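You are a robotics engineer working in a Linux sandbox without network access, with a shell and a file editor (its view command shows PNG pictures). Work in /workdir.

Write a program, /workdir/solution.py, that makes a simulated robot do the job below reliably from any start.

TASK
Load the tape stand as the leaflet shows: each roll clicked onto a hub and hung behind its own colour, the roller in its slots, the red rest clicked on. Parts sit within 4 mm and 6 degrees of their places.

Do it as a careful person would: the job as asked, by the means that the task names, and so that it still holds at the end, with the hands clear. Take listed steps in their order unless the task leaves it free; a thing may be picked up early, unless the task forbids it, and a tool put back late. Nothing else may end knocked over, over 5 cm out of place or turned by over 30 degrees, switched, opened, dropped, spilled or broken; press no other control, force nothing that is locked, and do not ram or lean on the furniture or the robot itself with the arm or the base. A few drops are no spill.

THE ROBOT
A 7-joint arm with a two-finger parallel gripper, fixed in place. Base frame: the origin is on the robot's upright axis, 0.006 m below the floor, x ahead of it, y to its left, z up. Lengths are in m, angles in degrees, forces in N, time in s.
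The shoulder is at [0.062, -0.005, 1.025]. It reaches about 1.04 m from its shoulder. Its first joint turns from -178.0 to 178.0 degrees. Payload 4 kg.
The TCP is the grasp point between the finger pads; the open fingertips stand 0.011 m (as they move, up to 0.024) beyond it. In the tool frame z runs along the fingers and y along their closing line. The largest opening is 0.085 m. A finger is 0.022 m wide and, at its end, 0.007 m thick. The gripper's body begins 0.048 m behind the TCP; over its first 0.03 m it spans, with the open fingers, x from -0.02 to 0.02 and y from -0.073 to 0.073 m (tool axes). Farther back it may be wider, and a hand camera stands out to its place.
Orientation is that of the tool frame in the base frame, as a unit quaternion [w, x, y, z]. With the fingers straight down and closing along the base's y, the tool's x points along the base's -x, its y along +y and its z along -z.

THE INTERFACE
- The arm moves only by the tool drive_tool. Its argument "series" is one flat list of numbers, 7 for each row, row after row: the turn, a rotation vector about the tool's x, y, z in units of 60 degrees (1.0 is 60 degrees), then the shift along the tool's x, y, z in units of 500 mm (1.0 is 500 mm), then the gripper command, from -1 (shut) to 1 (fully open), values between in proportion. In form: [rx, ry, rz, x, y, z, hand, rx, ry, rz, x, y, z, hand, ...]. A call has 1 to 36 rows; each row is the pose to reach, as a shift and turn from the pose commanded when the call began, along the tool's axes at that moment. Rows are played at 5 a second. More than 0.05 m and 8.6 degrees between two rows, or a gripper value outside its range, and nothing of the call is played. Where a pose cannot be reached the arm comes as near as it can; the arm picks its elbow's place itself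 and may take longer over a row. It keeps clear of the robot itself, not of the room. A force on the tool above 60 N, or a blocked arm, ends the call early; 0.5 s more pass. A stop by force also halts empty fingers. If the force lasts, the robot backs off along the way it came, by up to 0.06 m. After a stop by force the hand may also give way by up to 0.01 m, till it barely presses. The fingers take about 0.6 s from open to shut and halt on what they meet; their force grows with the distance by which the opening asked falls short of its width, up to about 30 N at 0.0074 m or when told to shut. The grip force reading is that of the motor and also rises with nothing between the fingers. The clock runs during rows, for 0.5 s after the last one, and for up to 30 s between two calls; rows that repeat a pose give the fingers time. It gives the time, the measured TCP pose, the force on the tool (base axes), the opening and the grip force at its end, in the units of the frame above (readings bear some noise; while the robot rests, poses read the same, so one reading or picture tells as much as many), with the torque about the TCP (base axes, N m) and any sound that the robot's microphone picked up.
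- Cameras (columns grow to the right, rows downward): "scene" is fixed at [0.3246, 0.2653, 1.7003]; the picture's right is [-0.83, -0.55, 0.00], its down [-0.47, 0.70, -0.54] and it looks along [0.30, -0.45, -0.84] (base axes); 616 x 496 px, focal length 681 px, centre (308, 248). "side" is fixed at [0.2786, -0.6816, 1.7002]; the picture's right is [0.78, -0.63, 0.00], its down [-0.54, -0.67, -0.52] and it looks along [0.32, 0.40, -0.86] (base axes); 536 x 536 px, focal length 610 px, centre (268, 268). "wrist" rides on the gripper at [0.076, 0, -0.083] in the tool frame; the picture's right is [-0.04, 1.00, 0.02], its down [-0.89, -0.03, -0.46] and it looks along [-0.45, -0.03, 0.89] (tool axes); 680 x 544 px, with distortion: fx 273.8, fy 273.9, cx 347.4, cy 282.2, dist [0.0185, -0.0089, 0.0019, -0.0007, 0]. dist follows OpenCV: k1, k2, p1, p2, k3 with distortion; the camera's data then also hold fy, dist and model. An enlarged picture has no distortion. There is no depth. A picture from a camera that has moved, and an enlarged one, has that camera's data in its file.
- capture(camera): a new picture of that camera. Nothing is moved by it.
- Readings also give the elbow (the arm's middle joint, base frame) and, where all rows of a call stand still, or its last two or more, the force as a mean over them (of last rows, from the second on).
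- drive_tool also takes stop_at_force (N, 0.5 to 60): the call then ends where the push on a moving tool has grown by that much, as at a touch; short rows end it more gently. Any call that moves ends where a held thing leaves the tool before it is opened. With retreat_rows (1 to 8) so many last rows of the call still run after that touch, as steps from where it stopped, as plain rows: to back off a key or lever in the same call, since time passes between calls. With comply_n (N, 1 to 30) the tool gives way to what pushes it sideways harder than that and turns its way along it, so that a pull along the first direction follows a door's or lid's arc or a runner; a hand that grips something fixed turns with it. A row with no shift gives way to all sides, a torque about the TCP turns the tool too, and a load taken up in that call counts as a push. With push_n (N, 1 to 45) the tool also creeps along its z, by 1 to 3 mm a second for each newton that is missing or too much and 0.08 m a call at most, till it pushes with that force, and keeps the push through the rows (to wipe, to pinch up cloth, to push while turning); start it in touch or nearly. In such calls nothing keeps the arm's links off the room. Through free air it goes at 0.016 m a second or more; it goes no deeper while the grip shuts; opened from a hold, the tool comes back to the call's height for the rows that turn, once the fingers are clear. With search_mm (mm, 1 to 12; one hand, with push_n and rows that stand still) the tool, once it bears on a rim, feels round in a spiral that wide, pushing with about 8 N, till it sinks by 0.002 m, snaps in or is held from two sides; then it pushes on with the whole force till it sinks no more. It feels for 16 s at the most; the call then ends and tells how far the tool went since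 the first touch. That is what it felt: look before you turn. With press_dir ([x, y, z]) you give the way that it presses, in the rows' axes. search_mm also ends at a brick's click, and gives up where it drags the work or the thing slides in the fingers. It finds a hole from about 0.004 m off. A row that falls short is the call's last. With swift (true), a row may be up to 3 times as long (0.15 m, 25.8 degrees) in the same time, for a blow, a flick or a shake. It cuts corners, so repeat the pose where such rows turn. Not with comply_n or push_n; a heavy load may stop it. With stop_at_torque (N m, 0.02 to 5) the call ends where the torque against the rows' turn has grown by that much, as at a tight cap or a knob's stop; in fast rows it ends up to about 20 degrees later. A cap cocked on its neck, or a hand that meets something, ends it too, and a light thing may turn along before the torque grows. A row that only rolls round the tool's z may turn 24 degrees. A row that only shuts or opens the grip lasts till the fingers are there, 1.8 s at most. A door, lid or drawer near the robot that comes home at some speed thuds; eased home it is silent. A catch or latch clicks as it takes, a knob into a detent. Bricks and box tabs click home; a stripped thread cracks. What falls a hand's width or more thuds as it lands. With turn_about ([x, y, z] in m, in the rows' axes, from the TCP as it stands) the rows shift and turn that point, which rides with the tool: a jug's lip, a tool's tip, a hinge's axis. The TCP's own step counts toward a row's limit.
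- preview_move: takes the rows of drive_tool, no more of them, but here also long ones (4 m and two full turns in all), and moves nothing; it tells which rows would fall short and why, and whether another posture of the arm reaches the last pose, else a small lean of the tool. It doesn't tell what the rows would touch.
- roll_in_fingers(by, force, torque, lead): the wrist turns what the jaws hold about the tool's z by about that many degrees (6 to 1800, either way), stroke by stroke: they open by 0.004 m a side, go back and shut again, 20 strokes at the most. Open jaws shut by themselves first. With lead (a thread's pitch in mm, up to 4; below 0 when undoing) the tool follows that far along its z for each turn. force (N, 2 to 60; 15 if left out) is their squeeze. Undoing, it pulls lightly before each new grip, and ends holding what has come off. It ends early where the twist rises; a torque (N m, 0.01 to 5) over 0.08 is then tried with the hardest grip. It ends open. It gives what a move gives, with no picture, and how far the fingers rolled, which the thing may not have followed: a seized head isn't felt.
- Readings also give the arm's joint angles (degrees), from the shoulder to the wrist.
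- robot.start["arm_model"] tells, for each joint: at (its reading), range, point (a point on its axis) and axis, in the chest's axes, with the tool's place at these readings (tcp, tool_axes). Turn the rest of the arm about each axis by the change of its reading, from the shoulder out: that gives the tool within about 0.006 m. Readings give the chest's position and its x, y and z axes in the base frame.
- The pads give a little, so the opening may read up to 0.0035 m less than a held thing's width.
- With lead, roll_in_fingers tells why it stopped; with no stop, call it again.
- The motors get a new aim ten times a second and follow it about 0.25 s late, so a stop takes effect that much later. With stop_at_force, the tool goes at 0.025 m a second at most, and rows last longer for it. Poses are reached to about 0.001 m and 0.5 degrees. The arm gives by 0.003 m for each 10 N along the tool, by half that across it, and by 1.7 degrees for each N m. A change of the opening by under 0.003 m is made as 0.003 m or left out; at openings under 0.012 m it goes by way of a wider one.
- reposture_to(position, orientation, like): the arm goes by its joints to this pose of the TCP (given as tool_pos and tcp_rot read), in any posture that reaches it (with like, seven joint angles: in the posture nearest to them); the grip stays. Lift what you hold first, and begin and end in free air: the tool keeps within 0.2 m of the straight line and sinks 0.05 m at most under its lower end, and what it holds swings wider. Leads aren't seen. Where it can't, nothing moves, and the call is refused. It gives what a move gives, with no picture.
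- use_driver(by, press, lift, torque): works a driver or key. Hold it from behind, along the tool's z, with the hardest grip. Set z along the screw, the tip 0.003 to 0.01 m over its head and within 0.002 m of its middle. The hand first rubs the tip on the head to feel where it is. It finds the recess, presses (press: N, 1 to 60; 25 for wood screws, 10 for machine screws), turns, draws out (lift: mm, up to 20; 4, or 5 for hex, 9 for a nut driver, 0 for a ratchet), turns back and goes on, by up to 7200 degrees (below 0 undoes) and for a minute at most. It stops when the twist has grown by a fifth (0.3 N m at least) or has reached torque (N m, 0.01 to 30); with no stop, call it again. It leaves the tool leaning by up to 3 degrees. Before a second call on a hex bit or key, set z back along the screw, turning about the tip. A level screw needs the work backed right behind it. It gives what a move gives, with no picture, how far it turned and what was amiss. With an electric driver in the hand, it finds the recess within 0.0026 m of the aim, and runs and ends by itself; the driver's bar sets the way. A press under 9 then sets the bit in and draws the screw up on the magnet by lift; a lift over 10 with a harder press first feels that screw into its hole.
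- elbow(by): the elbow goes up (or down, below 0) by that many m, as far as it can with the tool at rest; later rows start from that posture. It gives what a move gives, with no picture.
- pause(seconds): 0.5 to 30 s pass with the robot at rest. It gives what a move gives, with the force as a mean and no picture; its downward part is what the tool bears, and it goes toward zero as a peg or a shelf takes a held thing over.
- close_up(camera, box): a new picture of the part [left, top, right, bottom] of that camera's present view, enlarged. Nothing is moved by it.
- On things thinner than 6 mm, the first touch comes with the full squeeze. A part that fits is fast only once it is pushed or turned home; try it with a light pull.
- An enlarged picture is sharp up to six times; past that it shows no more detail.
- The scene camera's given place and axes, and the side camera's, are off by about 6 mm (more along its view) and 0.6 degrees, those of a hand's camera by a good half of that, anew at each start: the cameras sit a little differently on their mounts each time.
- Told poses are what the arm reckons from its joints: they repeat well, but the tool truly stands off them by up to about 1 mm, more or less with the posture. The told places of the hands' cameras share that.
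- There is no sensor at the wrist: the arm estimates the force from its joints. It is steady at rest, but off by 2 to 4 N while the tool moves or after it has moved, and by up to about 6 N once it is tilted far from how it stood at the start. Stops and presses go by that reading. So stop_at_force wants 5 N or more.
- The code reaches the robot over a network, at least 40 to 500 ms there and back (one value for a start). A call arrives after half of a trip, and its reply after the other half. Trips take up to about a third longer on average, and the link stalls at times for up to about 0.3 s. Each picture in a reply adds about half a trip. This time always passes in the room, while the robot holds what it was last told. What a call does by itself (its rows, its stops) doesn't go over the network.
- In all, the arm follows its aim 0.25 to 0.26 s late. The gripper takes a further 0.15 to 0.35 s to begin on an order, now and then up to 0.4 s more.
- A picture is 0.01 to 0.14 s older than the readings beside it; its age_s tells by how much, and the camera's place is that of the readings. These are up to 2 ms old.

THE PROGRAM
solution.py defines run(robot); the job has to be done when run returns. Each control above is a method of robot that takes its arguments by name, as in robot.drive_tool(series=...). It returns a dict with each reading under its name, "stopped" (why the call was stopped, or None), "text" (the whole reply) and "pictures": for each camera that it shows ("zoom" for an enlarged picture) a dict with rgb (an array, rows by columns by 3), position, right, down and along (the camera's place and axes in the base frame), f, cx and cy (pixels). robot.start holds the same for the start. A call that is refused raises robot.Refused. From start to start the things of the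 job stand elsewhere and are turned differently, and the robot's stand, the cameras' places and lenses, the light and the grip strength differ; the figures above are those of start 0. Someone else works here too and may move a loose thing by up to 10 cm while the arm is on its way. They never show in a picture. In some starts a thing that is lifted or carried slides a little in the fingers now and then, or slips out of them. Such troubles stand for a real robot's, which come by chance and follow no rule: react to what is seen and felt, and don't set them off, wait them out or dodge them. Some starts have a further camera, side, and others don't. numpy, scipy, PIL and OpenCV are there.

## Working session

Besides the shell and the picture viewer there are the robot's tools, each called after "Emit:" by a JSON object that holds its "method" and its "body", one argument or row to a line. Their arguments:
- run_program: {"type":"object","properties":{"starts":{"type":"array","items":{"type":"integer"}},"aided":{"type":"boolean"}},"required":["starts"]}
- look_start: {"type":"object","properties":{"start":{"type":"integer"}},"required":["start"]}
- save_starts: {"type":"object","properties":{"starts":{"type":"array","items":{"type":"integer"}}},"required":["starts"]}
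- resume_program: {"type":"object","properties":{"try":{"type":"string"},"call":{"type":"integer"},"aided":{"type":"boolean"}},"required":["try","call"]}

Start 0 reads:
t: 0.0
tool_pos: [0.4498, 0.2876, 0.9838]
tcp_rot: [0.0, 0.0, 1.0, 0.001]
contact_force: [0.0, 0.0, 0.0]
wrist_torque: [0.0, 0.0, 0.0]
grip_width: 0.0853
grip_force: 0.0
joint angles: [26.1, 27.7, -15.9, 82.9, 7.7, 70.3, 137.1]
elbow: [0.2371, 0.081, 1.398]
chest position: [0.0, -0.0, 1.0249]
chest axes: [[1.0, -0.0002, 0.0], [0.0002, 1.0, 0.0], [0.0, 0.0, 1.0]]
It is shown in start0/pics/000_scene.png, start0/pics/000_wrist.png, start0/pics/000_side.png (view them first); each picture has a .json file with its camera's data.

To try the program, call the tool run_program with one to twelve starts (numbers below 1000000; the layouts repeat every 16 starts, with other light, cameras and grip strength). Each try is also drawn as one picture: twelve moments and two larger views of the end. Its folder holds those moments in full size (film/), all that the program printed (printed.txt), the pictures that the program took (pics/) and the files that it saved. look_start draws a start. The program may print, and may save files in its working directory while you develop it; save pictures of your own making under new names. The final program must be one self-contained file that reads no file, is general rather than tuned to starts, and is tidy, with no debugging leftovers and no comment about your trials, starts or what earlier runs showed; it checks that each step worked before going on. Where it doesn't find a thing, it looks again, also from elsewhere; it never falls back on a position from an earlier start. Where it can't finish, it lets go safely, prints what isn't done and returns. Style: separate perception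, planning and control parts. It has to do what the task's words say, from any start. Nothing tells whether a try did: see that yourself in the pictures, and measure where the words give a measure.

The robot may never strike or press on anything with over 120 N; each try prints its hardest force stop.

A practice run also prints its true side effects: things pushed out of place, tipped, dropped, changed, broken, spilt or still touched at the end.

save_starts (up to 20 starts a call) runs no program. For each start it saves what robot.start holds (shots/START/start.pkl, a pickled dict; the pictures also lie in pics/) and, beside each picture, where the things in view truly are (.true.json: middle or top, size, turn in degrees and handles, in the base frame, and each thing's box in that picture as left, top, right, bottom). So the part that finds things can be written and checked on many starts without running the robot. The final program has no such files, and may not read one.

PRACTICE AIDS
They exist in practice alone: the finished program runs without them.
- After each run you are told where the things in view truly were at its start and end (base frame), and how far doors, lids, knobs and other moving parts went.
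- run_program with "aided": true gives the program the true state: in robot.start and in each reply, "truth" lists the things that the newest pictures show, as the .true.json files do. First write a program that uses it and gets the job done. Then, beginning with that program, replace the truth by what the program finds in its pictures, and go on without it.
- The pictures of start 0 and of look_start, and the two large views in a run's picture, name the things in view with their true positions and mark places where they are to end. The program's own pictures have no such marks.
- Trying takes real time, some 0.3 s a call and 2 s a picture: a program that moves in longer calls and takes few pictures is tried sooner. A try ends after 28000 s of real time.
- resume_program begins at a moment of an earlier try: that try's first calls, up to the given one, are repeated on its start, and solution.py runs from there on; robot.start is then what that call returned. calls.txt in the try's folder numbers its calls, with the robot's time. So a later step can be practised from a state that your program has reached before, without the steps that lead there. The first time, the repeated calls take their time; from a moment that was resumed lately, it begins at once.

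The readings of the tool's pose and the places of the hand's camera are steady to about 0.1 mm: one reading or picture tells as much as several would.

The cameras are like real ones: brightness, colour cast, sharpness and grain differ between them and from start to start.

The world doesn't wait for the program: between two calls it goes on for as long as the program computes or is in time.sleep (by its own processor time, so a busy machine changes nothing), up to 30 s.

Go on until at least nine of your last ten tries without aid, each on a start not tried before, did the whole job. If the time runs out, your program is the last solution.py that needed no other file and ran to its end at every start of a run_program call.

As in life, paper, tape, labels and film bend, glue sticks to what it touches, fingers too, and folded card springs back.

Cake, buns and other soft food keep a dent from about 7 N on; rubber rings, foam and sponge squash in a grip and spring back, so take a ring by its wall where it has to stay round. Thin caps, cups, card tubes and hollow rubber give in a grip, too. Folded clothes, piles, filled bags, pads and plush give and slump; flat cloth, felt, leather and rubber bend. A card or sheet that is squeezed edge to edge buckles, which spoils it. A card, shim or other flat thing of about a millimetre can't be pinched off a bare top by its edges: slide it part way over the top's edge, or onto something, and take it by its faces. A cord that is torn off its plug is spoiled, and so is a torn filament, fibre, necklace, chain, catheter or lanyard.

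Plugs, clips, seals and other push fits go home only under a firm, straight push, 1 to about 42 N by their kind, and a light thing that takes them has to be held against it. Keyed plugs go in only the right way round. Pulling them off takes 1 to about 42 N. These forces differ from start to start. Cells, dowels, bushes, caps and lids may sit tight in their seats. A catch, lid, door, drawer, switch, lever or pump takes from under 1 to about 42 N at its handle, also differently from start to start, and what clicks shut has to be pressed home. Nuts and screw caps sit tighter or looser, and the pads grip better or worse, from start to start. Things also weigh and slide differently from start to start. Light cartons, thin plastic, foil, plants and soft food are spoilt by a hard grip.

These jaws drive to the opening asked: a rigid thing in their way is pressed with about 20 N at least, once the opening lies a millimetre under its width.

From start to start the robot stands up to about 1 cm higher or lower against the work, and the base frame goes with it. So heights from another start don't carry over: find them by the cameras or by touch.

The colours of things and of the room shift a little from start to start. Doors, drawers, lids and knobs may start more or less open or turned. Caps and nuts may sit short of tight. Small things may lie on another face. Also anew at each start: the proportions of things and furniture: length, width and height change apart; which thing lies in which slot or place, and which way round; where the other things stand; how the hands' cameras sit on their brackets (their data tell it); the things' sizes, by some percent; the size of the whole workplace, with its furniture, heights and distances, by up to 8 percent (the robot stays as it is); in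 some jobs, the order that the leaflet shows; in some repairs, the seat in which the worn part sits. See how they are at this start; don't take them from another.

View /workdir/start0/pics/000_scene.png

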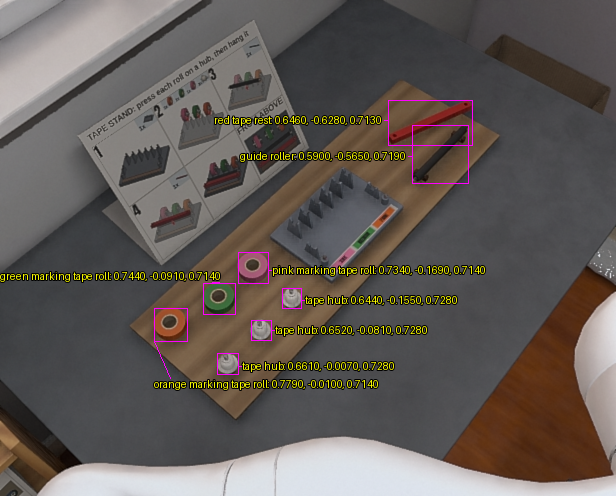

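View /workdir/start0/pics/000_wrist.png

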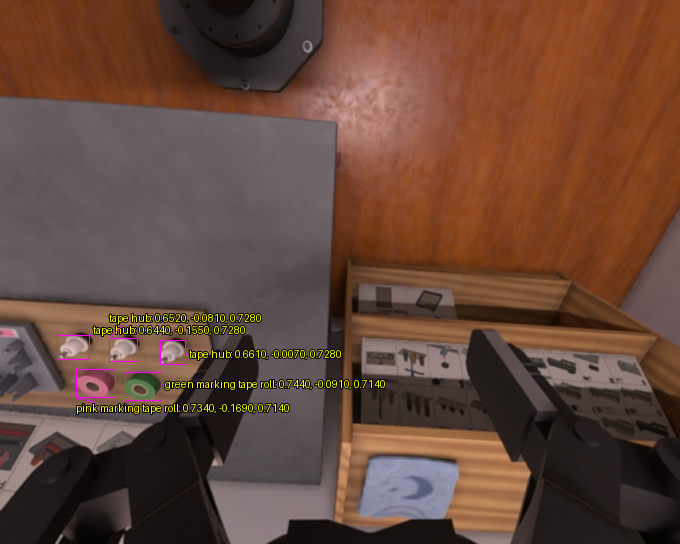

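View /workdir/start0/pics/000_side.png

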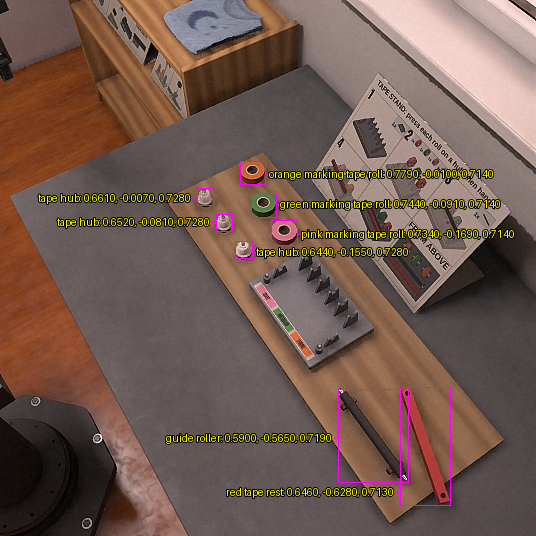

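```bash
cd /workdir; ls -laR . | head -50; for f in start0/pics/*.json; do echo $f; cat $f; echo; done; nproc; free -g; python3 -V; pip list 2>/dev/null
```

```text
.:
total 16
drwxr-xr-x  4 agent agent 4096 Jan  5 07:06 .
drwxr-xr-x 22 root  root  4096 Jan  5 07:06 ..
drwxr-xr-x  2 agent agent 4096 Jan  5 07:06 pics
drwxr-xr-x  3 agent agent 4096 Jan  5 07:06 start0

./pics:
total 8
drwxr-xr-x 2 agent agent 4096 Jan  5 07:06 .
drwxr-xr-x 4 agent agent 4096 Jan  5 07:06 ..

./start0:
total 12
drwxr-xr-x 3 agent agent 4096 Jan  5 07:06 .
drwxr-xr-x 4 agent agent 4096 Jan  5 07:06 ..
drwxr-xr-x 2 agent agent 4096 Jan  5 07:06 pics

./start0/pics:
total 1212
drwxr-xr-x 2 agent agent   4096 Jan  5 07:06 .
drwxr-xr-x 3 agent agent   4096 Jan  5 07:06 ..
-rw-r--r-- 1 agent agent    199 Jan  1  1970 000_scene.json
-rw-r--r-- 1 agent agent 364433 Jan  1  1970 000_scene.png
-rw-r--r-- 1 agent agent    195 Jan  1  1970 000_side.json
-rw-r--r-- 1 agent agent 463870 Jan  1  1970 000_side.png
-rw-r--r-- 1 agent agent    277 Jan  1  1970 000_wrist.json
-rw-r--r-- 1 agent agent 387903 Jan  1  1970 000_wrist.png
start0/pics/000_scene.json
{"position": [0.3246, 0.2653, 1.7003], "right": [-0.8322, -0.5545, 0.0], "down": [-0.4672, 0.7011, -0.5386], "along": [0.2987, -0.4482, -0.8425], "f": 681.4, "cx": 308.0, "cy": 248.0, "age_s": 0.065}
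start0/pics/000_side.json
{"position": [0.2786, -0.6816, 1.7002], "right": [0.7805, -0.6252, 0.0], "down": [-0.5352, -0.668, -0.517], "along": [0.3233, 0.4035, -0.856], "f": 610.5, "cx": 268.0, "cy": 268.0, "age_s": 0.09}
start0/pics/000_wrist.json
{"position": [0.3731, 0.288, 1.0666], "right": [0.0446, 0.9989, -0.0146], "down": [0.8893, -0.033, 0.4561], "along": [0.4551, -0.0334, -0.8898], "f": 273.8, "cx": 347.4, "cy": 282.2, "fy": 273.9, "dist": [0.0185, -0.0089, 0.0019, -0.0007, 0], "model": "radial", "age_s": 0.019}
2
               total        used        free      shared  buff/cache   available
Mem:               3           0           3           0           0           3
Swap:              0           0           0
Python 3.13.15
```

Emit:
{"method": "save_starts", "body": {
  "starts": [0,1,2,3,4,5,6,7,8,9,10,11,12,13,14,15]
}}

```text
shots/0: start.pkl, pics/000_scene.true.json, pics/000_wrist.true.json, pics/000_side.true.json
shots/1: start.pkl, pics/000_scene.true.json, pics/000_wrist.true.json, pics/000_side.true.json
shots/2: start.pkl, pics/000_scene.true.json, pics/000_wrist.true.json, pics/000_side.true.json
shots/3: start.pkl, pics/000_scene.true.json, pics/000_wrist.true.json, pics/000_side.true.json
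shots/4: start.pkl, pics/000_scene.true.json, pics/000_wrist.true.json, pics/000_side.true.json
shots/5: start.pkl, pics/000_scene.true.json, pics/000_wrist.true.json, pics/000_side.true.json
shots/6: start.pkl, pics/000_scene.true.json, pics/000_wrist.true.json, pics/000_side.true.json
shots/7: start.pkl, pics/000_scene.true.json, pics/000_wrist.true.json, pics/000_side.true.json
shots/8: start.pkl, pics/000_scene.true.json, pics/000_wrist.true.json, pics/000_side.true.json
shots/9: start.pkl, pics/000_scene.true.json, pics/000_wrist.true.json, pics/000_side.true.json
shots/10: start.pkl, pics/000_scene.true.json, pics/000_wrist.true.json, pics/000_side.true.json
shots/11: start.pkl, pics/000_scene.true.json, pics/000_wrist.true.json, pics/000_side.true.json
shots/12: start.pkl, pics/000_scene.true.json, pics/000_wrist.true.json, pics/000_side.true.json
shots/13: start.pkl, pics/000_scene.true.json, pics/000_wrist.true.json, pics/000_side.true.json
shots/14: start.pkl, pics/000_scene.true.json, pics/000_wrist.true.json, pics/000_side.true.json
shots/15: start.pkl, pics/000_scene.true.json, pics/000_wrist.true.json, pics/000_side.true.json
```

```bash
cd /workdir; ls shots shots/0 shots/0/* pics | head -80; python3 -c "
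import pickle
d=pickle.load(open('shots/0/start.pkl','rb'))
for k,v in d.items():
    if k!='pictures': print(k,v)
print({k:list(v.keys()) for k,v in d['pictures'].items()})
"; python3 -c "import cv2,scipy,numpy;print(cv2.__version__,scipy.__version__,numpy.__version__)"; python3 -c "import matplotlib"
```

```text
shots/0/start.pkl

pics:

shots:
0
1
10
11
12
13
14
15
2
3
4
5
6
7
8
9

shots/0:
pics
start.pkl

shots/0/pics:
000_scene.json
000_scene.png
000_scene.true.json
000_side.json
000_side.png
000_side.true.json
000_wrist.json
000_wrist.png
000_wrist.true.json
stopped None
text t: 0.0
tool_pos: [0.4498, 0.2876, 0.9838]
tcp_rot: [0.0, 0.0, 1.0, 0.001]
contact_force: [0.0, 0.0, 0.0]
wrist_torque: [0.0, 0.0, 0.0]
grip_width: 0.0853
grip_force: 0.0
joint angles: [26.1, 27.7, -15.9, 82.9, 7.7, 70.3, 137.1]
elbow: [0.2371, 0.081, 1.398]
chest position: [0.0, -0.0, 1.0249]
chest axes: [[1.0, -0.0002, 0.0], [0.0002, 1.0, 0.0], [0.0, 0.0, 1.0]]
t 0.0
tool_pos [0.4498, 0.2876, 0.9838]
tcp_rot [0.0, 0.0, 1.0, 0.001]
contact_force [0.0, 0.0, 0.0]
wrist_torque [0.0, 0.0, 0.0]
grip_width 0.0853
grip_force 0.0
joint angles [26.1, 27.7, -15.9, 82.9, 7.7, 70.3, 137.1]
elbow [0.2371, 0.081, 1.398]
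chest position [0.0, -0.0, 1.0249]
chest axes [[1.0, -0.0002, 0.0], [0.0002, 1.0, 0.0], [0.0, 0.0, 1.0]]
arm_model {'at': [26.14, 27.75, -15.87, 82.94, 7.74, 70.31, 137.1], 'range': [[-175.0, 175.0], [-126.0, 126.0], [-175.0, 175.0], [2.0, 145.0], [-175.0, 175.0], [-117.0, 117.0], [-175.0, 175.0]], 'point': [[0.06, 0.0, -0.1284], [0.0624, -0.0048, 0.0], [0.1531, 0.0326, 0.1862], [0.2369, 0.0806, 0.3732], [0.3767, 0.219, 0.304], [0.4497, 0.2871, 0.2685], [0.4497, 0.2874, 0.101]], 'axis': [[0.0, 0.0, 1.0], [-0.4406, 0.8977, 0.0], [-0.4179, -0.2051, -0.885], [-0.6411, 0.7568, 0.1273], [-0.6902, -0.6411, 0.3357], [-0.6805, 0.7328, 0.0005], [-0.0007, -0.0013, 1.0]], 'slides': [False, False, False, False, False, False, False], 'tcp': [0.4498, 0.2876, -0.041], 'tool_axes': [[-1.0, 0.0004, -0.0007], [0.0004, 1.0, 0.0013], [0.0007, 0.0013, -1.0]]}
{'scene': ['position', 'right', 'down', 'along', 'f', 'cx', 'cy', 'age_s', 'rgb'], 'wrist': ['position', 'right', 'down', 'along', 'f', 'cx', 'cy', 'fy', 'dist', 'model', 'age_s', 'rgb'], 'side': ['position', 'right', 'down', 'along', 'f', 'cx', 'cy', 'age_s', 'rgb']}
4.12.0 1.16.1 2.3.5Traceback (most recent call last):
  File "<string>", line 1, in <module>
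    import matplotlib
ModuleNotFoundError: No module named 'matplotlib'
```

```bash
cd /workdir; cat shots/0/pics/000_scene.true.json; echo; python3 -c "
import pickle,numpy as np,cv2
from PIL import Image
for nm in ['scene','side']:
  for g in range(2):
    ims=[]
    for s in range(g*8,g*8+8):
        d=pickle.load(open(f'shots/{s}/start.pkl','rb'))
        p=d['pictures'][nm]
        print(s,nm,p['rgb'].shape,p['position'],p['along'],p['f'],d['tool_pos'],d['tcp_rot'])
        im=np.zeros((500,500,3),np.uint8); r=p['rgb']; k=500/max(r.shape); r=cv2.resize(r,None,fx=k,fy=k,interpolation=cv2.INTER_AREA); im[:r.shape[0],:r.shape[1]]=r[:500,:500]
        cv2.putText(im,str(s),(5,25),0,1,(255,255,0),2)
        ims.append(im)
    Image.fromarray(np.vstack([np.hstack(ims[:4]),np.hstack(ims[4:])])).save(f'/tmp/m_{nm}{g}.png')
"
```

```text
{"time_s": 0.0, "things": [{"name": "tape hub", "centre": [0.644, -0.155, 0.728], "size": [0.032, 0.032, 0.042], "yaw": -96.0, "tilt": 0, "foot_top_z": [0.707, 0.748], "box": [282, 288, 301, 308]}, {"name": "tape hub", "centre": [0.652, -0.081, 0.728], "size": [0.032, 0.032, 0.042], "yaw": -96.0, "tilt": 0, "foot_top_z": [0.707, 0.748], "box": [251, 320, 271, 340]}, {"name": "tape hub", "centre": [0.661, -0.007, 0.728], "size": [0.032, 0.032, 0.042], "yaw": -176.0, "tilt": 0, "foot_top_z": [0.707, 0.748], "box": [217, 353, 238, 374]}, {"name": "guide roller", "centre": [0.59, -0.565, 0.719], "size": [0.016, 0.016, 0.176], "yaw": -6.0, "tilt": 90, "foot_top_z": [0.71, 0.728], "box": [412, 125, 468, 183]}, {"name": "pink marking tape roll", "centre": [0.734, -0.169, 0.714], "size": [0.05, 0.049, 0.017], "yaw": -99.0, "tilt": 0, "foot_top_z": [0.706, 0.723], "box": [238, 252, 268, 283]}, {"name": "green marking tape roll", "centre": [0.744, -0.091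, 0.714], "size": [0.05, 0.049, 0.017], "yaw": 141.0, "tilt": 0, "foot_top_z": [0.706, 0.723], "box": [203, 283, 235, 314]}, {"name": "orange marking tape roll", "centre": [0.779, -0.01, 0.714], "size": [0.05, 0.049, 0.017], "yaw": -100.0, "tilt": 0, "foot_top_z": [0.706, 0.723], "box": [154, 308, 187, 341]}, {"name": "red tape rest", "centre": [0.646, -0.628, 0.713], "size": [0.186, 0.016, 0.014], "yaw": 63.0, "tilt": 0, "foot_top_z": [0.706, 0.72], "box": [388, 100, 472, 145]}]}
0 scene (496, 616, 3) [0.3246 0.2653 1.7003] [ 0.2987 -0.4482 -0.8425] 681.4 [0.4498, 0.2876, 0.9838] [0.0, 0.0, 1.0, 0.001]
1 scene (496, 616, 3) [ 0.1259 -0.9984  1.5247] [ 0.3914  0.6864 -0.613 ] 559.5 [0.4133, -0.1964, 1.1497] [0.0, 0.001, 1.0, -0.001]
2 scene (496, 616, 3) [0.4079 0.4565 1.7147] [ 0.2004 -0.5227 -0.8286] 573.3 [0.3765, 0.0076, 1.1286] [0.0, 0.0, 1.0, -0.002]
3 scene (496, 616, 3) [-0.0789 -0.7     1.8602] [ 0.4836  0.4375 -0.7581] 681.4 [0.3668, 0.2768, 1.0539] [0.0, 0.0, 1.0, 0.0]
4 scene (496, 616, 3) [ 0.3762 -0.9479  1.5955] [ 0.2612  0.6075 -0.7501] 521.2 [0.4924, -0.0457, 1.0683] [0.0, 0.0, 1.0, 0.0]
5 scene (496, 616, 3) [ 0.3402 -0.8037  1.5776] [ 0.3309  0.7172 -0.6133] 571.8 [0.5138, 0.1772, 1.103] [0.0, 0.0, 1.0, 0.0]
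6 scene (496, 616, 3) [ 0.3301 -0.8004  1.3423] [ 0.2414  0.7487 -0.6174] 581.5 [0.4869, 0.1822, 0.9187] [0.001, 0.0, 1.0, 0.0]
7 scene (496, 616, 3) [0.1484 0.4711 1.4571] [ 0.5242 -0.5844 -0.6195] 681.4 [0.4263, -0.1713, 1.0694] [0.001, 0.001, 1.0, 0.0]
8 scene (496, 616, 3) [ 0.3581 -1.0488  1.5972] [ 0.2588  0.7174 -0.6469] 562.3 [0.3349, 0.2587, 1.1188] [0.001, -0.003, 1.0, -0.002]
9 scene (496, 616, 3) [0.4606 0.4587 1.3952] [ 0.2049 -0.7452 -0.6345] 620.9 [0.5264, -0.1356, 1.0006] [0.0, 0.0, 1.0, 0.0]
10 scene (496, 616, 3) [ 0.5654 -0.7246  1.468 ] [ 0.0863  0.754  -0.6512] 558.4 [0.4098, -0.185, 1.0912] [0.0, 0.0, 1.0, 0.0]
11 scene (496, 616, 3) [ 0.0879 -0.6855  1.7757] [ 0.4638  0.37   -0.805 ] 538.3 [0.4334, 0.1537, 1.172] [0.0, 0.0, 1.0, 0.0]
12 scene (496, 616, 3) [ 0.0498 -0.7058  1.5769] [ 0.5594  0.5871 -0.5851] 593.5 [0.2003, 0.3177, 1.101] [0.0, -0.001, 1.0, -0.001]
13 scene (496, 616, 3) [0.1843 0.3824 1.7505] [ 0.2962 -0.5334 -0.7923] 681.4 [0.4231, -0.3641, 0.9134] [0.0, 0.0, 1.0, 0.0]
14 scene (496, 616, 3) [0.2853 0.3946 1.6157] [ 0.3437 -0.4897 -0.8013] 608.5 [0.454, -0.2992, 1.0483] [0.001, 0.001, 1.0, 0.0]
15 scene (496, 616, 3) [ 0.2427 -0.7039  1.5601] [ 0.3685  0.6202 -0.6925] 570.6 [0.2609, 0.3793, 1.0033] [0.001, 0.001, 1.0, 0.001]
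0 side (536, 536, 3) [ 0.2786 -0.6816  1.7002] [ 0.3233  0.4035 -0.856 ] 610.5 [0.4498, 0.2876, 0.9838] [0.0, 0.0, 1.0, 0.001]
1 side (536, 536, 3) [0.28   0.4136 1.5246] [ 0.3071 -0.7236 -0.6181] 633.0 [0.4133, -0.1964, 1.1497] [0.0, 0.001, 1.0, -0.001]
2 side (536, 536, 3) [ 0.1876 -0.8822  1.9749] [ 0.2871  0.5881 -0.7561] 736.3 [0.3765, 0.0076, 1.1286] [0.0, 0.0, 1.0, -0.002]
3 side (536, 536, 3) [0.3426 0.583  1.4524] [ 0.3162 -0.7154 -0.6231] 736.3 [0.3668, 0.2768, 1.0539] [0.0, 0.0, 1.0, 0.0]
4 side (536, 536, 3) [-0.2101 -1.177   2.1289] [ 0.493   0.5009 -0.7114] 736.3 [0.4924, -0.0457, 1.0683] [0.0, 0.0, 1.0, 0.0]
5 side (536, 536, 3) [ 0.1084 -1.3745  2.0053] [ 0.3141  0.7456 -0.5877] 736.3 [0.5138, 0.1772, 1.103] [0.0, 0.0, 1.0, 0.0]
6 side (536, 536, 3) [-0.0171  0.3609  1.3425] [ 0.6851 -0.417  -0.5972] 646.4 [0.4869, 0.1822, 0.9187] [0.001, 0.0, 1.0, 0.0]
7 side (536, 536, 3) [-0.2198  0.9721  1.8765] [ 0.5105 -0.6238 -0.5919] 736.3 [0.4263, -0.1713, 1.0694] [0.001, 0.001, 1.0, 0.0]
8 side (536, 536, 3) [-0.3275 -1.3791  2.0126] [ 0.5124  0.633  -0.5804] 736.3 [0.3349, 0.2587, 1.1188] [0.001, -0.003, 1.0, -0.002]
9 side (536, 536, 3) [ 0.2312 -0.8445  1.3953] [ 0.427   0.6563 -0.622 ] 577.6 [0.5264, -0.1356, 1.0006] [0.0, 0.0, 1.0, 0.0]
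10 side (536, 536, 3) [-0.2331  1.0043  1.9076] [ 0.5064 -0.5967 -0.6226] 736.3 [0.4098, -0.185, 1.0912] [0.0, 0.0, 1.0, 0.0]
11 side (536, 536, 3) [-0.5224 -1.1482  2.0588] [ 0.622   0.4699 -0.6264] 736.3 [0.4334, 0.1537, 1.172] [0.0, 0.0, 1.0, 0.0]
12 side (536, 536, 3) [0.2491 0.4468 1.7867] [ 0.3944 -0.4268 -0.8138] 686.2 [0.2003, 0.3177, 1.101] [0.0, -0.001, 1.0, -0.001]
13 side (536, 536, 3) [0.711  0.1974 1.4876] [-0.2348 -0.48   -0.8453] 581.5 [0.4231, -0.3641, 0.9134] [0.0, 0.0, 1.0, 0.0]
14 side (536, 536, 3) [0.0227 0.9305 2.0763] [ 0.3517 -0.6092 -0.7108] 736.3 [0.454, -0.2992, 1.0483] [0.001, 0.001, 1.0, 0.0]
15 side (536, 536, 3) [-0.0193 -1.234   2.0218] [ 0.3642  0.664  -0.653 ] 736.3 [0.2609, 0.3793, 1.0033] [0.001, 0.001, 1.0, 0.001]
```

View /tmp/m_scene0.png

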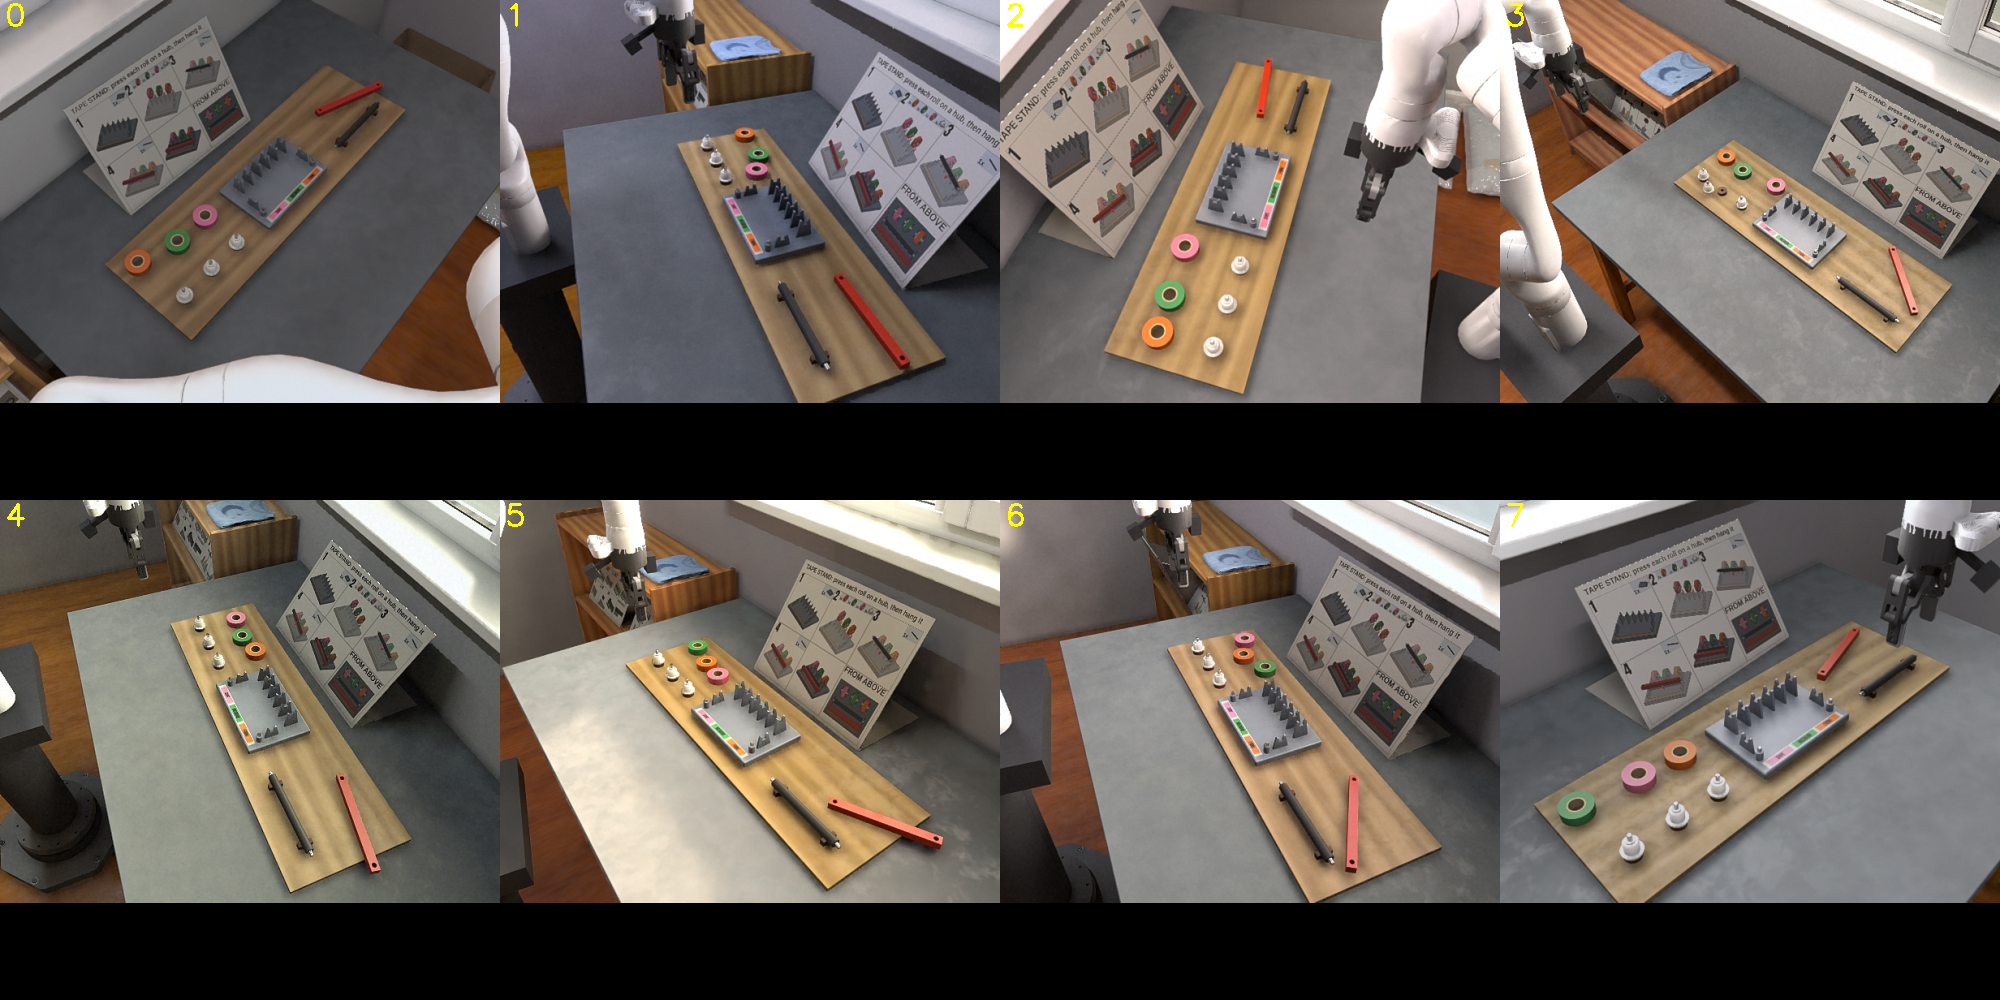

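View /tmp/m_scene1.png

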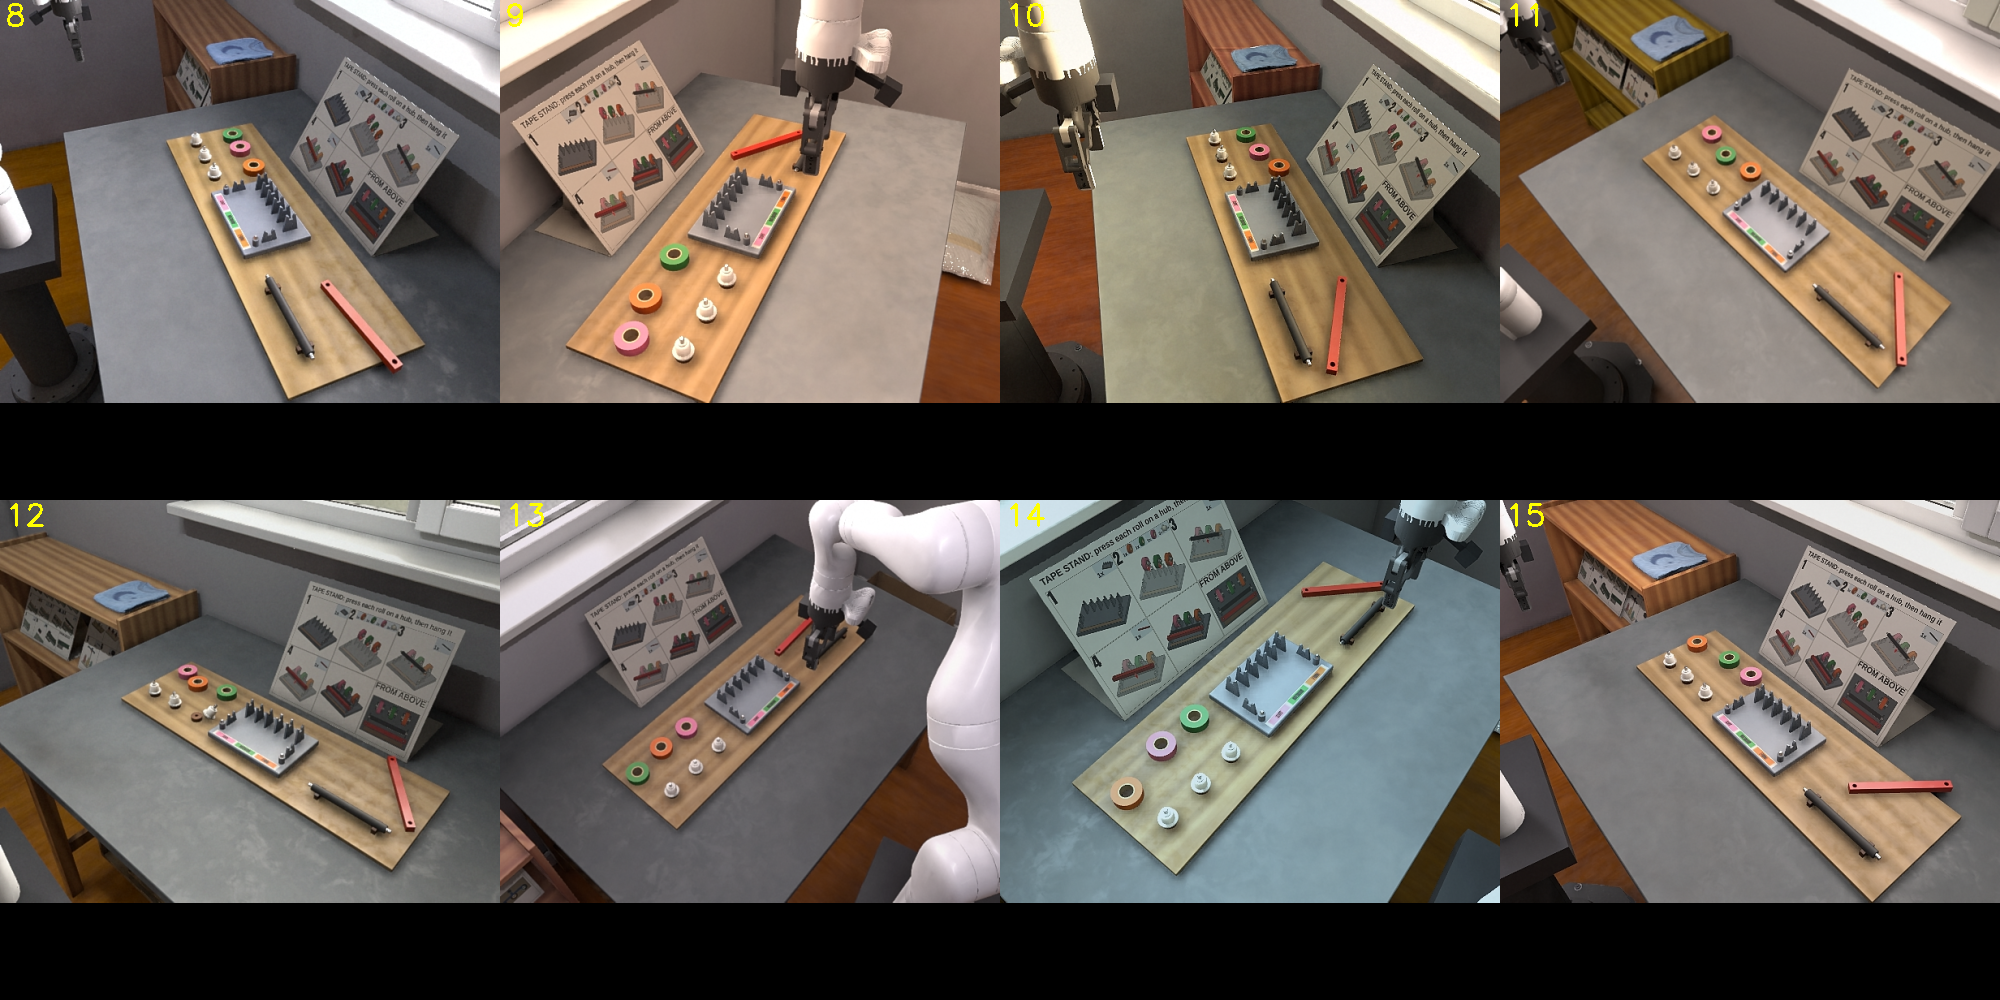

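```bash
cd /workdir; python3 -c "
import json
for s in range(16):
    seen={}
    for c in ['scene','side']:
        for t in json.load(open(f'shots/{s}/pics/000_{c}.true.json'))['things']:
            seen[(t['name'],tuple(t['centre']))]=t
    print('--',s)
    for t in seen.values(): print('  ',t['name'][:12].ljust(12),t['centre'],t['size'],t['yaw'],t['tilt'],t['foot_top_z'])
"
```

```text
-- 0
   tape hub     [0.644, -0.155, 0.728] [0.032, 0.032, 0.042] -96.0 0 [0.707, 0.748]
   tape hub     [0.652, -0.081, 0.728] [0.032, 0.032, 0.042] -96.0 0 [0.707, 0.748]
   tape hub     [0.661, -0.007, 0.728] [0.032, 0.032, 0.042] -176.0 0 [0.707, 0.748]
   guide roller [0.59, -0.565, 0.719] [0.016, 0.016, 0.176] -6.0 90 [0.71, 0.728]
   pink marking [0.734, -0.169, 0.714] [0.05, 0.049, 0.017] -99.0 0 [0.706, 0.723]
   green markin [0.744, -0.091, 0.714] [0.05, 0.049, 0.017] 141.0 0 [0.706, 0.723]
   orange marki [0.779, -0.01, 0.714] [0.05, 0.049, 0.017] -100.0 0 [0.706, 0.723]
   red tape res [0.646, -0.628, 0.713] [0.186, 0.016, 0.014] 63.0 0 [0.706, 0.72]
-- 1
   tape hub     [0.532, -0.144, 0.874] [0.036, 0.036, 0.047] -99.0 0 [0.851, 0.898]
   tape hub     [0.546, -0.06, 0.874] [0.036, 0.036, 0.047] -99.0 0 [0.851, 0.898]
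   tape hub     [0.559, 0.023, 0.874] [0.036, 0.036, 0.047] -99.0 0 [0.851, 0.898]
   guide roller [0.448, -0.602, 0.865] [0.018, 0.018, 0.198] -9.0 90 [0.854, 0.875]
   pink marking [0.617, -0.152, 0.859] [0.056, 0.055, 0.019] 35.0 0 [0.85, 0.869]
   green markin [0.659, -0.09, 0.859] [0.056, 0.055, 0.019] 108.0 0 [0.85, 0.869]
   orange marki [0.68, 0.026, 0.859] [0.056, 0.055, 0.019] 112.0 0 [0.85, 0.869]
   red tape res [0.562, -0.648, 0.858] [0.21, 0.018, 0.016] -97.0 0 [0.85, 0.866]
   tape stand b [0.546, -0.337, 0.882] [0.228, 0.159, 0.064] -99.0 0 [0.85, 0.914]
   tape stand p [0.561, -0.339, 0.85] [0.832, 0.268, 0.025] -99.0 0 [0.838, 0.863]
-- 2
   tape hub     [0.57, 0.075, 0.872] [0.036, 0.036, 0.047] -86.0 0 [0.848, 0.896]
   tape hub     [0.564, 0.16, 0.872] [0.036, 0.036, 0.047] -86.0 0 [0.848, 0.896]
   tape hub     [0.557, 0.244, 0.872] [0.036, 0.036, 0.047] -86.0 0 [0.848, 0.896]
   guide roller [0.596, -0.394, 0.862] [0.018, 0.018, 0.2] 4.0 90 [0.851, 0.873]
   pink marking [0.693, 0.074, 0.857] [0.057, 0.056, 0.019] 110.0 0 [0.847, 0.866]
   green markin [0.675, 0.182, 0.857] [0.057, 0.056, 0.019] 8.0 0 [0.847, 0.866]
   orange marki [0.664, 0.255, 0.857] [0.057, 0.056, 0.019] -121.0 0 [0.847, 0.866]
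   red tape res [0.699, -0.439, 0.855] [0.212, 0.018, 0.016] 103.0 0 [0.847, 0.863]
   tape stand b [0.629, -0.111, 0.88] [0.23, 0.16, 0.065] -86.0 0 [0.847, 0.912]
   tape stand p [0.644, -0.11, 0.848] [0.839, 0.27, 0.025] -86.0 0 [0.835, 0.86]
-- 3
   tape hub     [0.589, -0.037, 0.75] [0.031, 0.031, 0.041] -113.0 0 [0.729, 0.77]
   tape hub     [0.568, 0.067, 0.749] [0.031, 0.031, 0.041] 42.0 0 [0.728, 0.769]
   tape hub     [0.591, 0.111, 0.75] [0.031, 0.031, 0.041] -91.0 0 [0.729, 0.77]
   guide roller [0.575, -0.447, 0.741] [0.016, 0.016, 0.174] -1.0 90 [0.732, 0.75]
   pink marking [0.699, -0.062, 0.736] [0.05, 0.048, 0.017] 101.0 0 [0.728, 0.745]
   green markin [0.68, 0.044, 0.736] [0.05, 0.048, 0.017] 134.0 0 [0.728, 0.745]
   orange marki [0.688, 0.116, 0.736] [0.05, 0.048, 0.017] -47.0 0 [0.728, 0.745]
   red tape res [0.679, -0.478, 0.735] [0.185, 0.016, 0.014] -131.0 0 [0.728, 0.742]
-- 4
   tape hub     [0.644, -0.114, 0.772] [0.037, 0.037, 0.049] -92.0 0 [0.747, 0.796]
   tape hub     [0.646, -0.027, 0.772] [0.037, 0.037, 0.049] -92.0 0 [0.747, 0.796]
   tape hub     [0.648, 0.061, 0.772] [0.037, 0.037, 0.049] -91.0 0 [0.747, 0.796]
   guide roller [0.621, -0.597, 0.762] [0.019, 0.019, 0.206] -2.0 90 [0.751, 0.772]
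   pink marking [0.763, 0.046, 0.756] [0.059, 0.057, 0.02] 119.0 0 [0.746, 0.766]
   green markin [0.749, -0.038, 0.756] [0.059, 0.057, 0.02] -7.0 0 [0.746, 0.766]
   orange marki [0.76, -0.11, 0.756] [0.059, 0.057, 0.02] 128.0 0 [0.746, 0.766]
   red tape res [0.742, -0.668, 0.754] [0.218, 0.019, 0.016] -103.0 0 [0.746, 0.763]
-- 5
   tape hub     [0.609, 0.156, 0.871] [0.037, 0.037, 0.048] -79.0 0 [0.847, 0.896]
   tape hub     [0.593, 0.241, 0.871] [0.037, 0.037, 0.048] -79.0 0 [0.847, 0.896]
   tape hub     [0.577, 0.326, 0.871] [0.037, 0.037, 0.048] -79.0 0 [0.847, 0.896]
   guide roller [0.687, -0.316, 0.862] [0.018, 0.018, 0.204] 11.0 90 [0.852, 0.872]
   pink marking [0.707, 0.189, 0.856] [0.058, 0.057, 0.019] 102.0 0 [0.846, 0.866]
   green markin [0.707, 0.356, 0.856] [0.058, 0.057, 0.019] -101.0 0 [0.846, 0.866]
   orange marki [0.7, 0.261, 0.856] [0.058, 0.057, 0.019] 118.0 0 [0.846, 0.866]
   red tape res [0.816, -0.397, 0.854] [0.216, 0.018, 0.016] 129.0 0 [0.846, 0.863]
   tape stand b [0.69, -0.025, 0.879] [0.234, 0.163, 0.066] -79.0 0 [0.846, 0.913]
   tape stand p [0.705, -0.023, 0.847] [0.856, 0.275, 0.025] -79.0 0 [0.834, 0.86]
-- 6
   tape hub     [0.542, 0.077, 0.696] [0.033, 0.033, 0.044] -84.0 0 [0.674, 0.718]
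   tape hub     [0.535, 0.155, 0.696] [0.033, 0.033, 0.044] -84.0 0 [0.674, 0.718]
   tape hub     [0.527, 0.233, 0.696] [0.033, 0.033, 0.044] -84.0 0 [0.674, 0.718]
   guide roller [0.575, -0.355, 0.687] [0.017, 0.017, 0.184] 6.0 90 [0.677, 0.697]
   pink marking [0.656, 0.239, 0.682] [0.053, 0.051, 0.018] -50.0 0 [0.673, 0.691]
   green markin [0.664, 0.096, 0.682] [0.053, 0.051, 0.018] 40.0 0 [0.673, 0.691]
   orange marki [0.63, 0.167, 0.682] [0.053, 0.051, 0.018] -158.0 0 [0.673, 0.691]
   red tape res [0.656, -0.376, 0.681] [0.196, 0.017, 0.015] -119.0 0 [0.673, 0.688]
   tape stand b [0.6, -0.093, 0.703] [0.212, 0.148, 0.06] -84.0 0 [0.673, 0.733]
   tape stand p [0.614, -0.092, 0.674] [0.775, 0.249, 0.023] -84.0 0 [0.662, 0.685]
-- 7
   tape hub     [0.602, 0.046, 0.791] [0.036, 0.036, 0.048] -94.0 0 [0.767, 0.815]
   tape hub     [0.607, 0.131, 0.791] [0.036, 0.036, 0.048] -94.0 0 [0.767, 0.815]
   tape hub     [0.613, 0.216, 0.791] [0.036, 0.036, 0.048] -94.0 0 [0.767, 0.815]
   guide roller [0.562, -0.424, 0.781] [0.018, 0.018, 0.201] -4.0 90 [0.77, 0.792]
   pink marking [0.724, 0.114, 0.776] [0.057, 0.056, 0.019] 177.0 0 [0.766, 0.785]
   green markin [0.743, 0.224, 0.776] [0.057, 0.056, 0.019] 86.0 0 [0.766, 0.785]
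   orange marki [0.712, 0.031, 0.776] [0.057, 0.056, 0.019] 83.0 0 [0.766, 0.785]
   red tape res [0.692, -0.431, 0.774] [0.213, 0.018, 0.016] 103.0 0 [0.766, 0.782]
   tape stand b [0.635, -0.147, 0.799] [0.231, 0.161, 0.065] -94.0 0 [0.766, 0.831]
   tape stand p [0.65, -0.148, 0.767] [0.844, 0.271, 0.025] -94.0 0 [0.754, 0.779]
-- 8
   tape hub     [0.61, -0.077, 0.876] [0.038, 0.038, 0.05] -88.0 0 [0.851, 0.901]
   tape hub     [0.608, 0.012, 0.876] [0.038, 0.038, 0.05] -88.0 0 [0.851, 0.901]
   tape hub     [0.605, 0.101, 0.876] [0.038, 0.038, 0.05] -175.0 0 [0.851, 0.901]
   guide roller [0.613, -0.569, 0.865] [0.019, 0.019, 0.209] 2.0 90 [0.854, 0.877]
   pink marking [0.718, 0.022, 0.86] [0.06, 0.058, 0.02] -125.0 0 [0.85, 0.87]
   green markin [0.72, 0.098, 0.86] [0.06, 0.058, 0.02] -116.0 0 [0.85, 0.87]
   orange marki [0.723, -0.08, 0.86] [0.06, 0.058, 0.02] -74.0 0 [0.85, 0.87]
   red tape res [0.733, -0.629, 0.858] [0.222, 0.019, 0.017] 99.0 0 [0.85, 0.867]
-- 9
   tape hub     [0.65, -0.084, 0.759] [0.032, 0.032, 0.043] -97.0 0 [0.738, 0.78]
   tape hub     [0.66, -0.007, 0.759] [0.032, 0.032, 0.043] -97.0 0 [0.738, 0.78]
   tape hub     [0.669, 0.069, 0.759] [0.032, 0.032, 0.043] -97.0 0 [0.738, 0.78]
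   guide roller [0.59, -0.503, 0.75] [0.016, 0.016, 0.18] -7.0 90 [0.74, 0.76]
   pink marking [0.754, 0.068, 0.745] [0.051, 0.05, 0.017] 100.0 0 [0.737, 0.754]
   green markin [0.756, -0.109, 0.745] [0.051, 0.05, 0.017] -32.0 0 [0.737, 0.754]
   orange marki [0.765, -0.009, 0.745] [0.051, 0.05, 0.017] 172.0 0 [0.737, 0.754]
   red tape res [0.685, -0.509, 0.744] [0.191, 0.016, 0.014] 46.0 0 [0.737, 0.751]
   tape stand b [0.67, -0.259, 0.766] [0.208, 0.144, 0.059] -97.0 0 [0.737, 0.795]
   tape stand p [0.683, -0.26, 0.737] [0.758, 0.244, 0.023] -97.0 0 [0.726, 0.748]
-- 10
   tape hub     [0.625, 0.173, 0.786] [0.034, 0.034, 0.044] -80.0 0 [0.764, 0.808]
   tape hub     [0.611, 0.251, 0.786] [0.034, 0.034, 0.044] -80.0 0 [0.764, 0.808]
   tape hub     [0.597, 0.33, 0.786] [0.034, 0.034, 0.044] -5.0 0 [0.764, 0.808]
   guide roller [0.692, -0.261, 0.777] [0.017, 0.017, 0.187] 10.0 90 [0.767, 0.787]
   pink marking [0.711, 0.261, 0.772] [0.053, 0.052, 0.018] -103.0 0 [0.763, 0.781]
   green markin [0.685, 0.349, 0.772] [0.053, 0.052, 0.018] 165.0 0 [0.763, 0.781]
   orange marki [0.75, 0.187, 0.772] [0.053, 0.052, 0.018] 180.0 0 [0.763, 0.781]
   red tape res [0.777, -0.272, 0.77] [0.198, 0.017, 0.015] 69.0 0 [0.763, 0.778]
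-- 11
   tape hub     [0.596, -0.158, 0.856] [0.036, 0.036, 0.048] -52.0 0 [0.833, 0.88]
   tape hub     [0.609, -0.074, 0.856] [0.036, 0.036, 0.048] -99.0 0 [0.833, 0.88]
   tape hub     [0.622, 0.011, 0.856] [0.036, 0.036, 0.048] -120.0 0 [0.833, 0.88]
   guide roller [0.511, -0.622, 0.846] [0.018, 0.018, 0.201] -9.0 90 [0.836, 0.857]
   pink marking [0.748, -0.019, 0.841] [0.057, 0.056, 0.019] -77.0 0 [0.832, 0.851]
   green markin [0.709, -0.106, 0.841] [0.057, 0.056, 0.019] 92.0 0 [0.832, 0.851]
   orange marki [0.706, -0.198, 0.841] [0.057, 0.056, 0.019] -35.0 0 [0.832, 0.851]
   red tape res [0.584, -0.714, 0.84] [0.213, 0.018, 0.016] 29.0 0 [0.832, 0.848]
-- 12
   tape hub     [0.653, 0.067, 0.844] [0.035, 0.035, 0.046] 18.0 36 [0.811, 0.876]
   tape hub     [0.614, 0.17, 0.847] [0.035, 0.035, 0.046] -85.0 0 [0.824, 0.87]
   tape hub     [0.607, 0.251, 0.847] [0.035, 0.035, 0.046] -85.0 0 [0.824, 0.87]
   guide roller [0.652, -0.362, 0.838] [0.017, 0.017, 0.192] 5.0 90 [0.828, 0.848]
   pink marking [0.733, 0.269, 0.833] [0.055, 0.053, 0.018] -19.0 0 [0.823, 0.842]
   green markin [0.746, 0.115, 0.833] [0.055, 0.053, 0.018] -160.0 0 [0.823, 0.842]
   orange marki [0.716, 0.202, 0.833] [0.055, 0.053, 0.018] -172.0 0 [0.823, 0.842]
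   red tape res [0.773, -0.408, 0.831] [0.204, 0.017, 0.015] 44.0 0 [0.823, 0.839]
-- 13
   tape hub     [0.57, -0.183, 0.691] [0.032, 0.032, 0.042] -102.0 0 [0.67, 0.712]
   tape hub     [0.586, -0.11, 0.691] [0.032, 0.032, 0.042] -102.0 0 [0.67, 0.712]
   tape hub     [0.601, -0.036, 0.691] [0.032, 0.032, 0.042] -102.0 0 [0.67, 0.712]
   guide roller [0.478, -0.589, 0.682] [0.016, 0.016, 0.177] -12.0 90 [0.673, 0.692]
   pink marking [0.663, -0.19, 0.678] [0.05, 0.049, 0.017] 124.0 0 [0.669, 0.686]
   green markin [0.691, -0.036, 0.678] [0.05, 0.049, 0.017] -178.0 0 [0.669, 0.686]
   orange marki [0.683, -0.116, 0.678] [0.05, 0.049, 0.017] 17.0 0 [0.669, 0.686]
   red tape res [0.571, -0.596, 0.676] [0.188, 0.016, 0.014] -98.0 0 [0.669, 0.683]
   tape stand b [0.576, -0.356, 0.698] [0.203, 0.142, 0.058] -102.0 0 [0.669, 0.727]
   tape stand p [0.589, -0.359, 0.67] [0.743, 0.239, 0.022] -102.0 0 [0.659, 0.681]
-- 14
   tape hub     [0.602, 0.004, 0.782] [0.037, 0.037, 0.049] 100.0 0 [0.757, 0.806]
   tape hub     [0.608, 0.091, 0.782] [0.037, 0.037, 0.049] 73.0 0 [0.757, 0.806]
   tape hub     [0.613, 0.178, 0.782] [0.037, 0.037, 0.049] -43.0 0 [0.757, 0.806]
   guide roller [0.56, -0.475, 0.772] [0.018, 0.018, 0.205] -4.0 90 [0.761, 0.782]
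   pink marking [0.724, 0.069, 0.766] [0.058, 0.057, 0.019] 155.0 0 [0.756, 0.776]
   green markin [0.713, -0.02, 0.766] [0.058, 0.057, 0.019] -124.0 0 [0.756, 0.776]
   orange marki [0.708, 0.184, 0.766] [0.058, 0.057, 0.019] -40.0 0 [0.756, 0.776]
   red tape res [0.656, -0.554, 0.765] [0.217, 0.018, 0.016] -138.0 0 [0.756, 0.773]
   tape stand b [0.635, -0.193, 0.79] [0.236, 0.164, 0.067] -94.0 0 [0.756, 0.823]
   tape stand p [0.65, -0.194, 0.757] [0.86, 0.277, 0.026] -94.0 0 [0.744, 0.77]
-- 15
   tape hub     [0.576, 0.1, 0.776] [0.036, 0.036, 0.047] -82.0 0 [0.753, 0.8]
   tape hub     [0.564, 0.185, 0.776] [0.036, 0.036, 0.047] -82.0 0 [0.753, 0.8]
   tape hub     [0.551, 0.269, 0.776] [0.036, 0.036, 0.047] -82.0 0 [0.753, 0.8]
   guide roller [0.633, -0.367, 0.766] [0.018, 0.018, 0.2] 8.0 90 [0.756, 0.777]
   pink marking [0.711, 0.102, 0.761] [0.057, 0.056, 0.019] -174.0 0 [0.752, 0.771]
   green markin [0.696, 0.195, 0.761] [0.057, 0.056, 0.019] 55.0 0 [0.752, 0.771]
   orange marki [0.653, 0.307, 0.761] [0.057, 0.056, 0.019] -113.0 0 [0.752, 0.771]
   red tape res [0.795, -0.364, 0.76] [0.212, 0.018, 0.016] -30.0 0 [0.752, 0.768]
```

Emit:
{"method": "look_start", "body": {
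  "start": 12
}}

```text
t: 0.0
tool_pos: [0.2003, 0.3177, 1.101]
tcp_rot: [0.0, -0.001, 1.0, -0.001]
contact_force: [0.0, 0.0, 0.0]
wrist_torque: [0.0, 0.0, 0.0]
grip_width: 0.0851
grip_force: 0.1
joint angles: [65.6, 4.8, -0.3, 91.3, 0.0, 83.9, 114.1]
elbow: [0.0789, 0.03, 1.4439]
chest position: [-0.0001, 0.0001, 1.0248]
chest axes: [[1.0, 0.0004, 0.0], [-0.0004, 1.0, 0.0], [0.0, 0.0, 1.0]]
pictures: runs/002_start12/pics/000_scene.png, runs/002_start12/pics/000_wrist.png, runs/002_start12/pics/000_side.png
```

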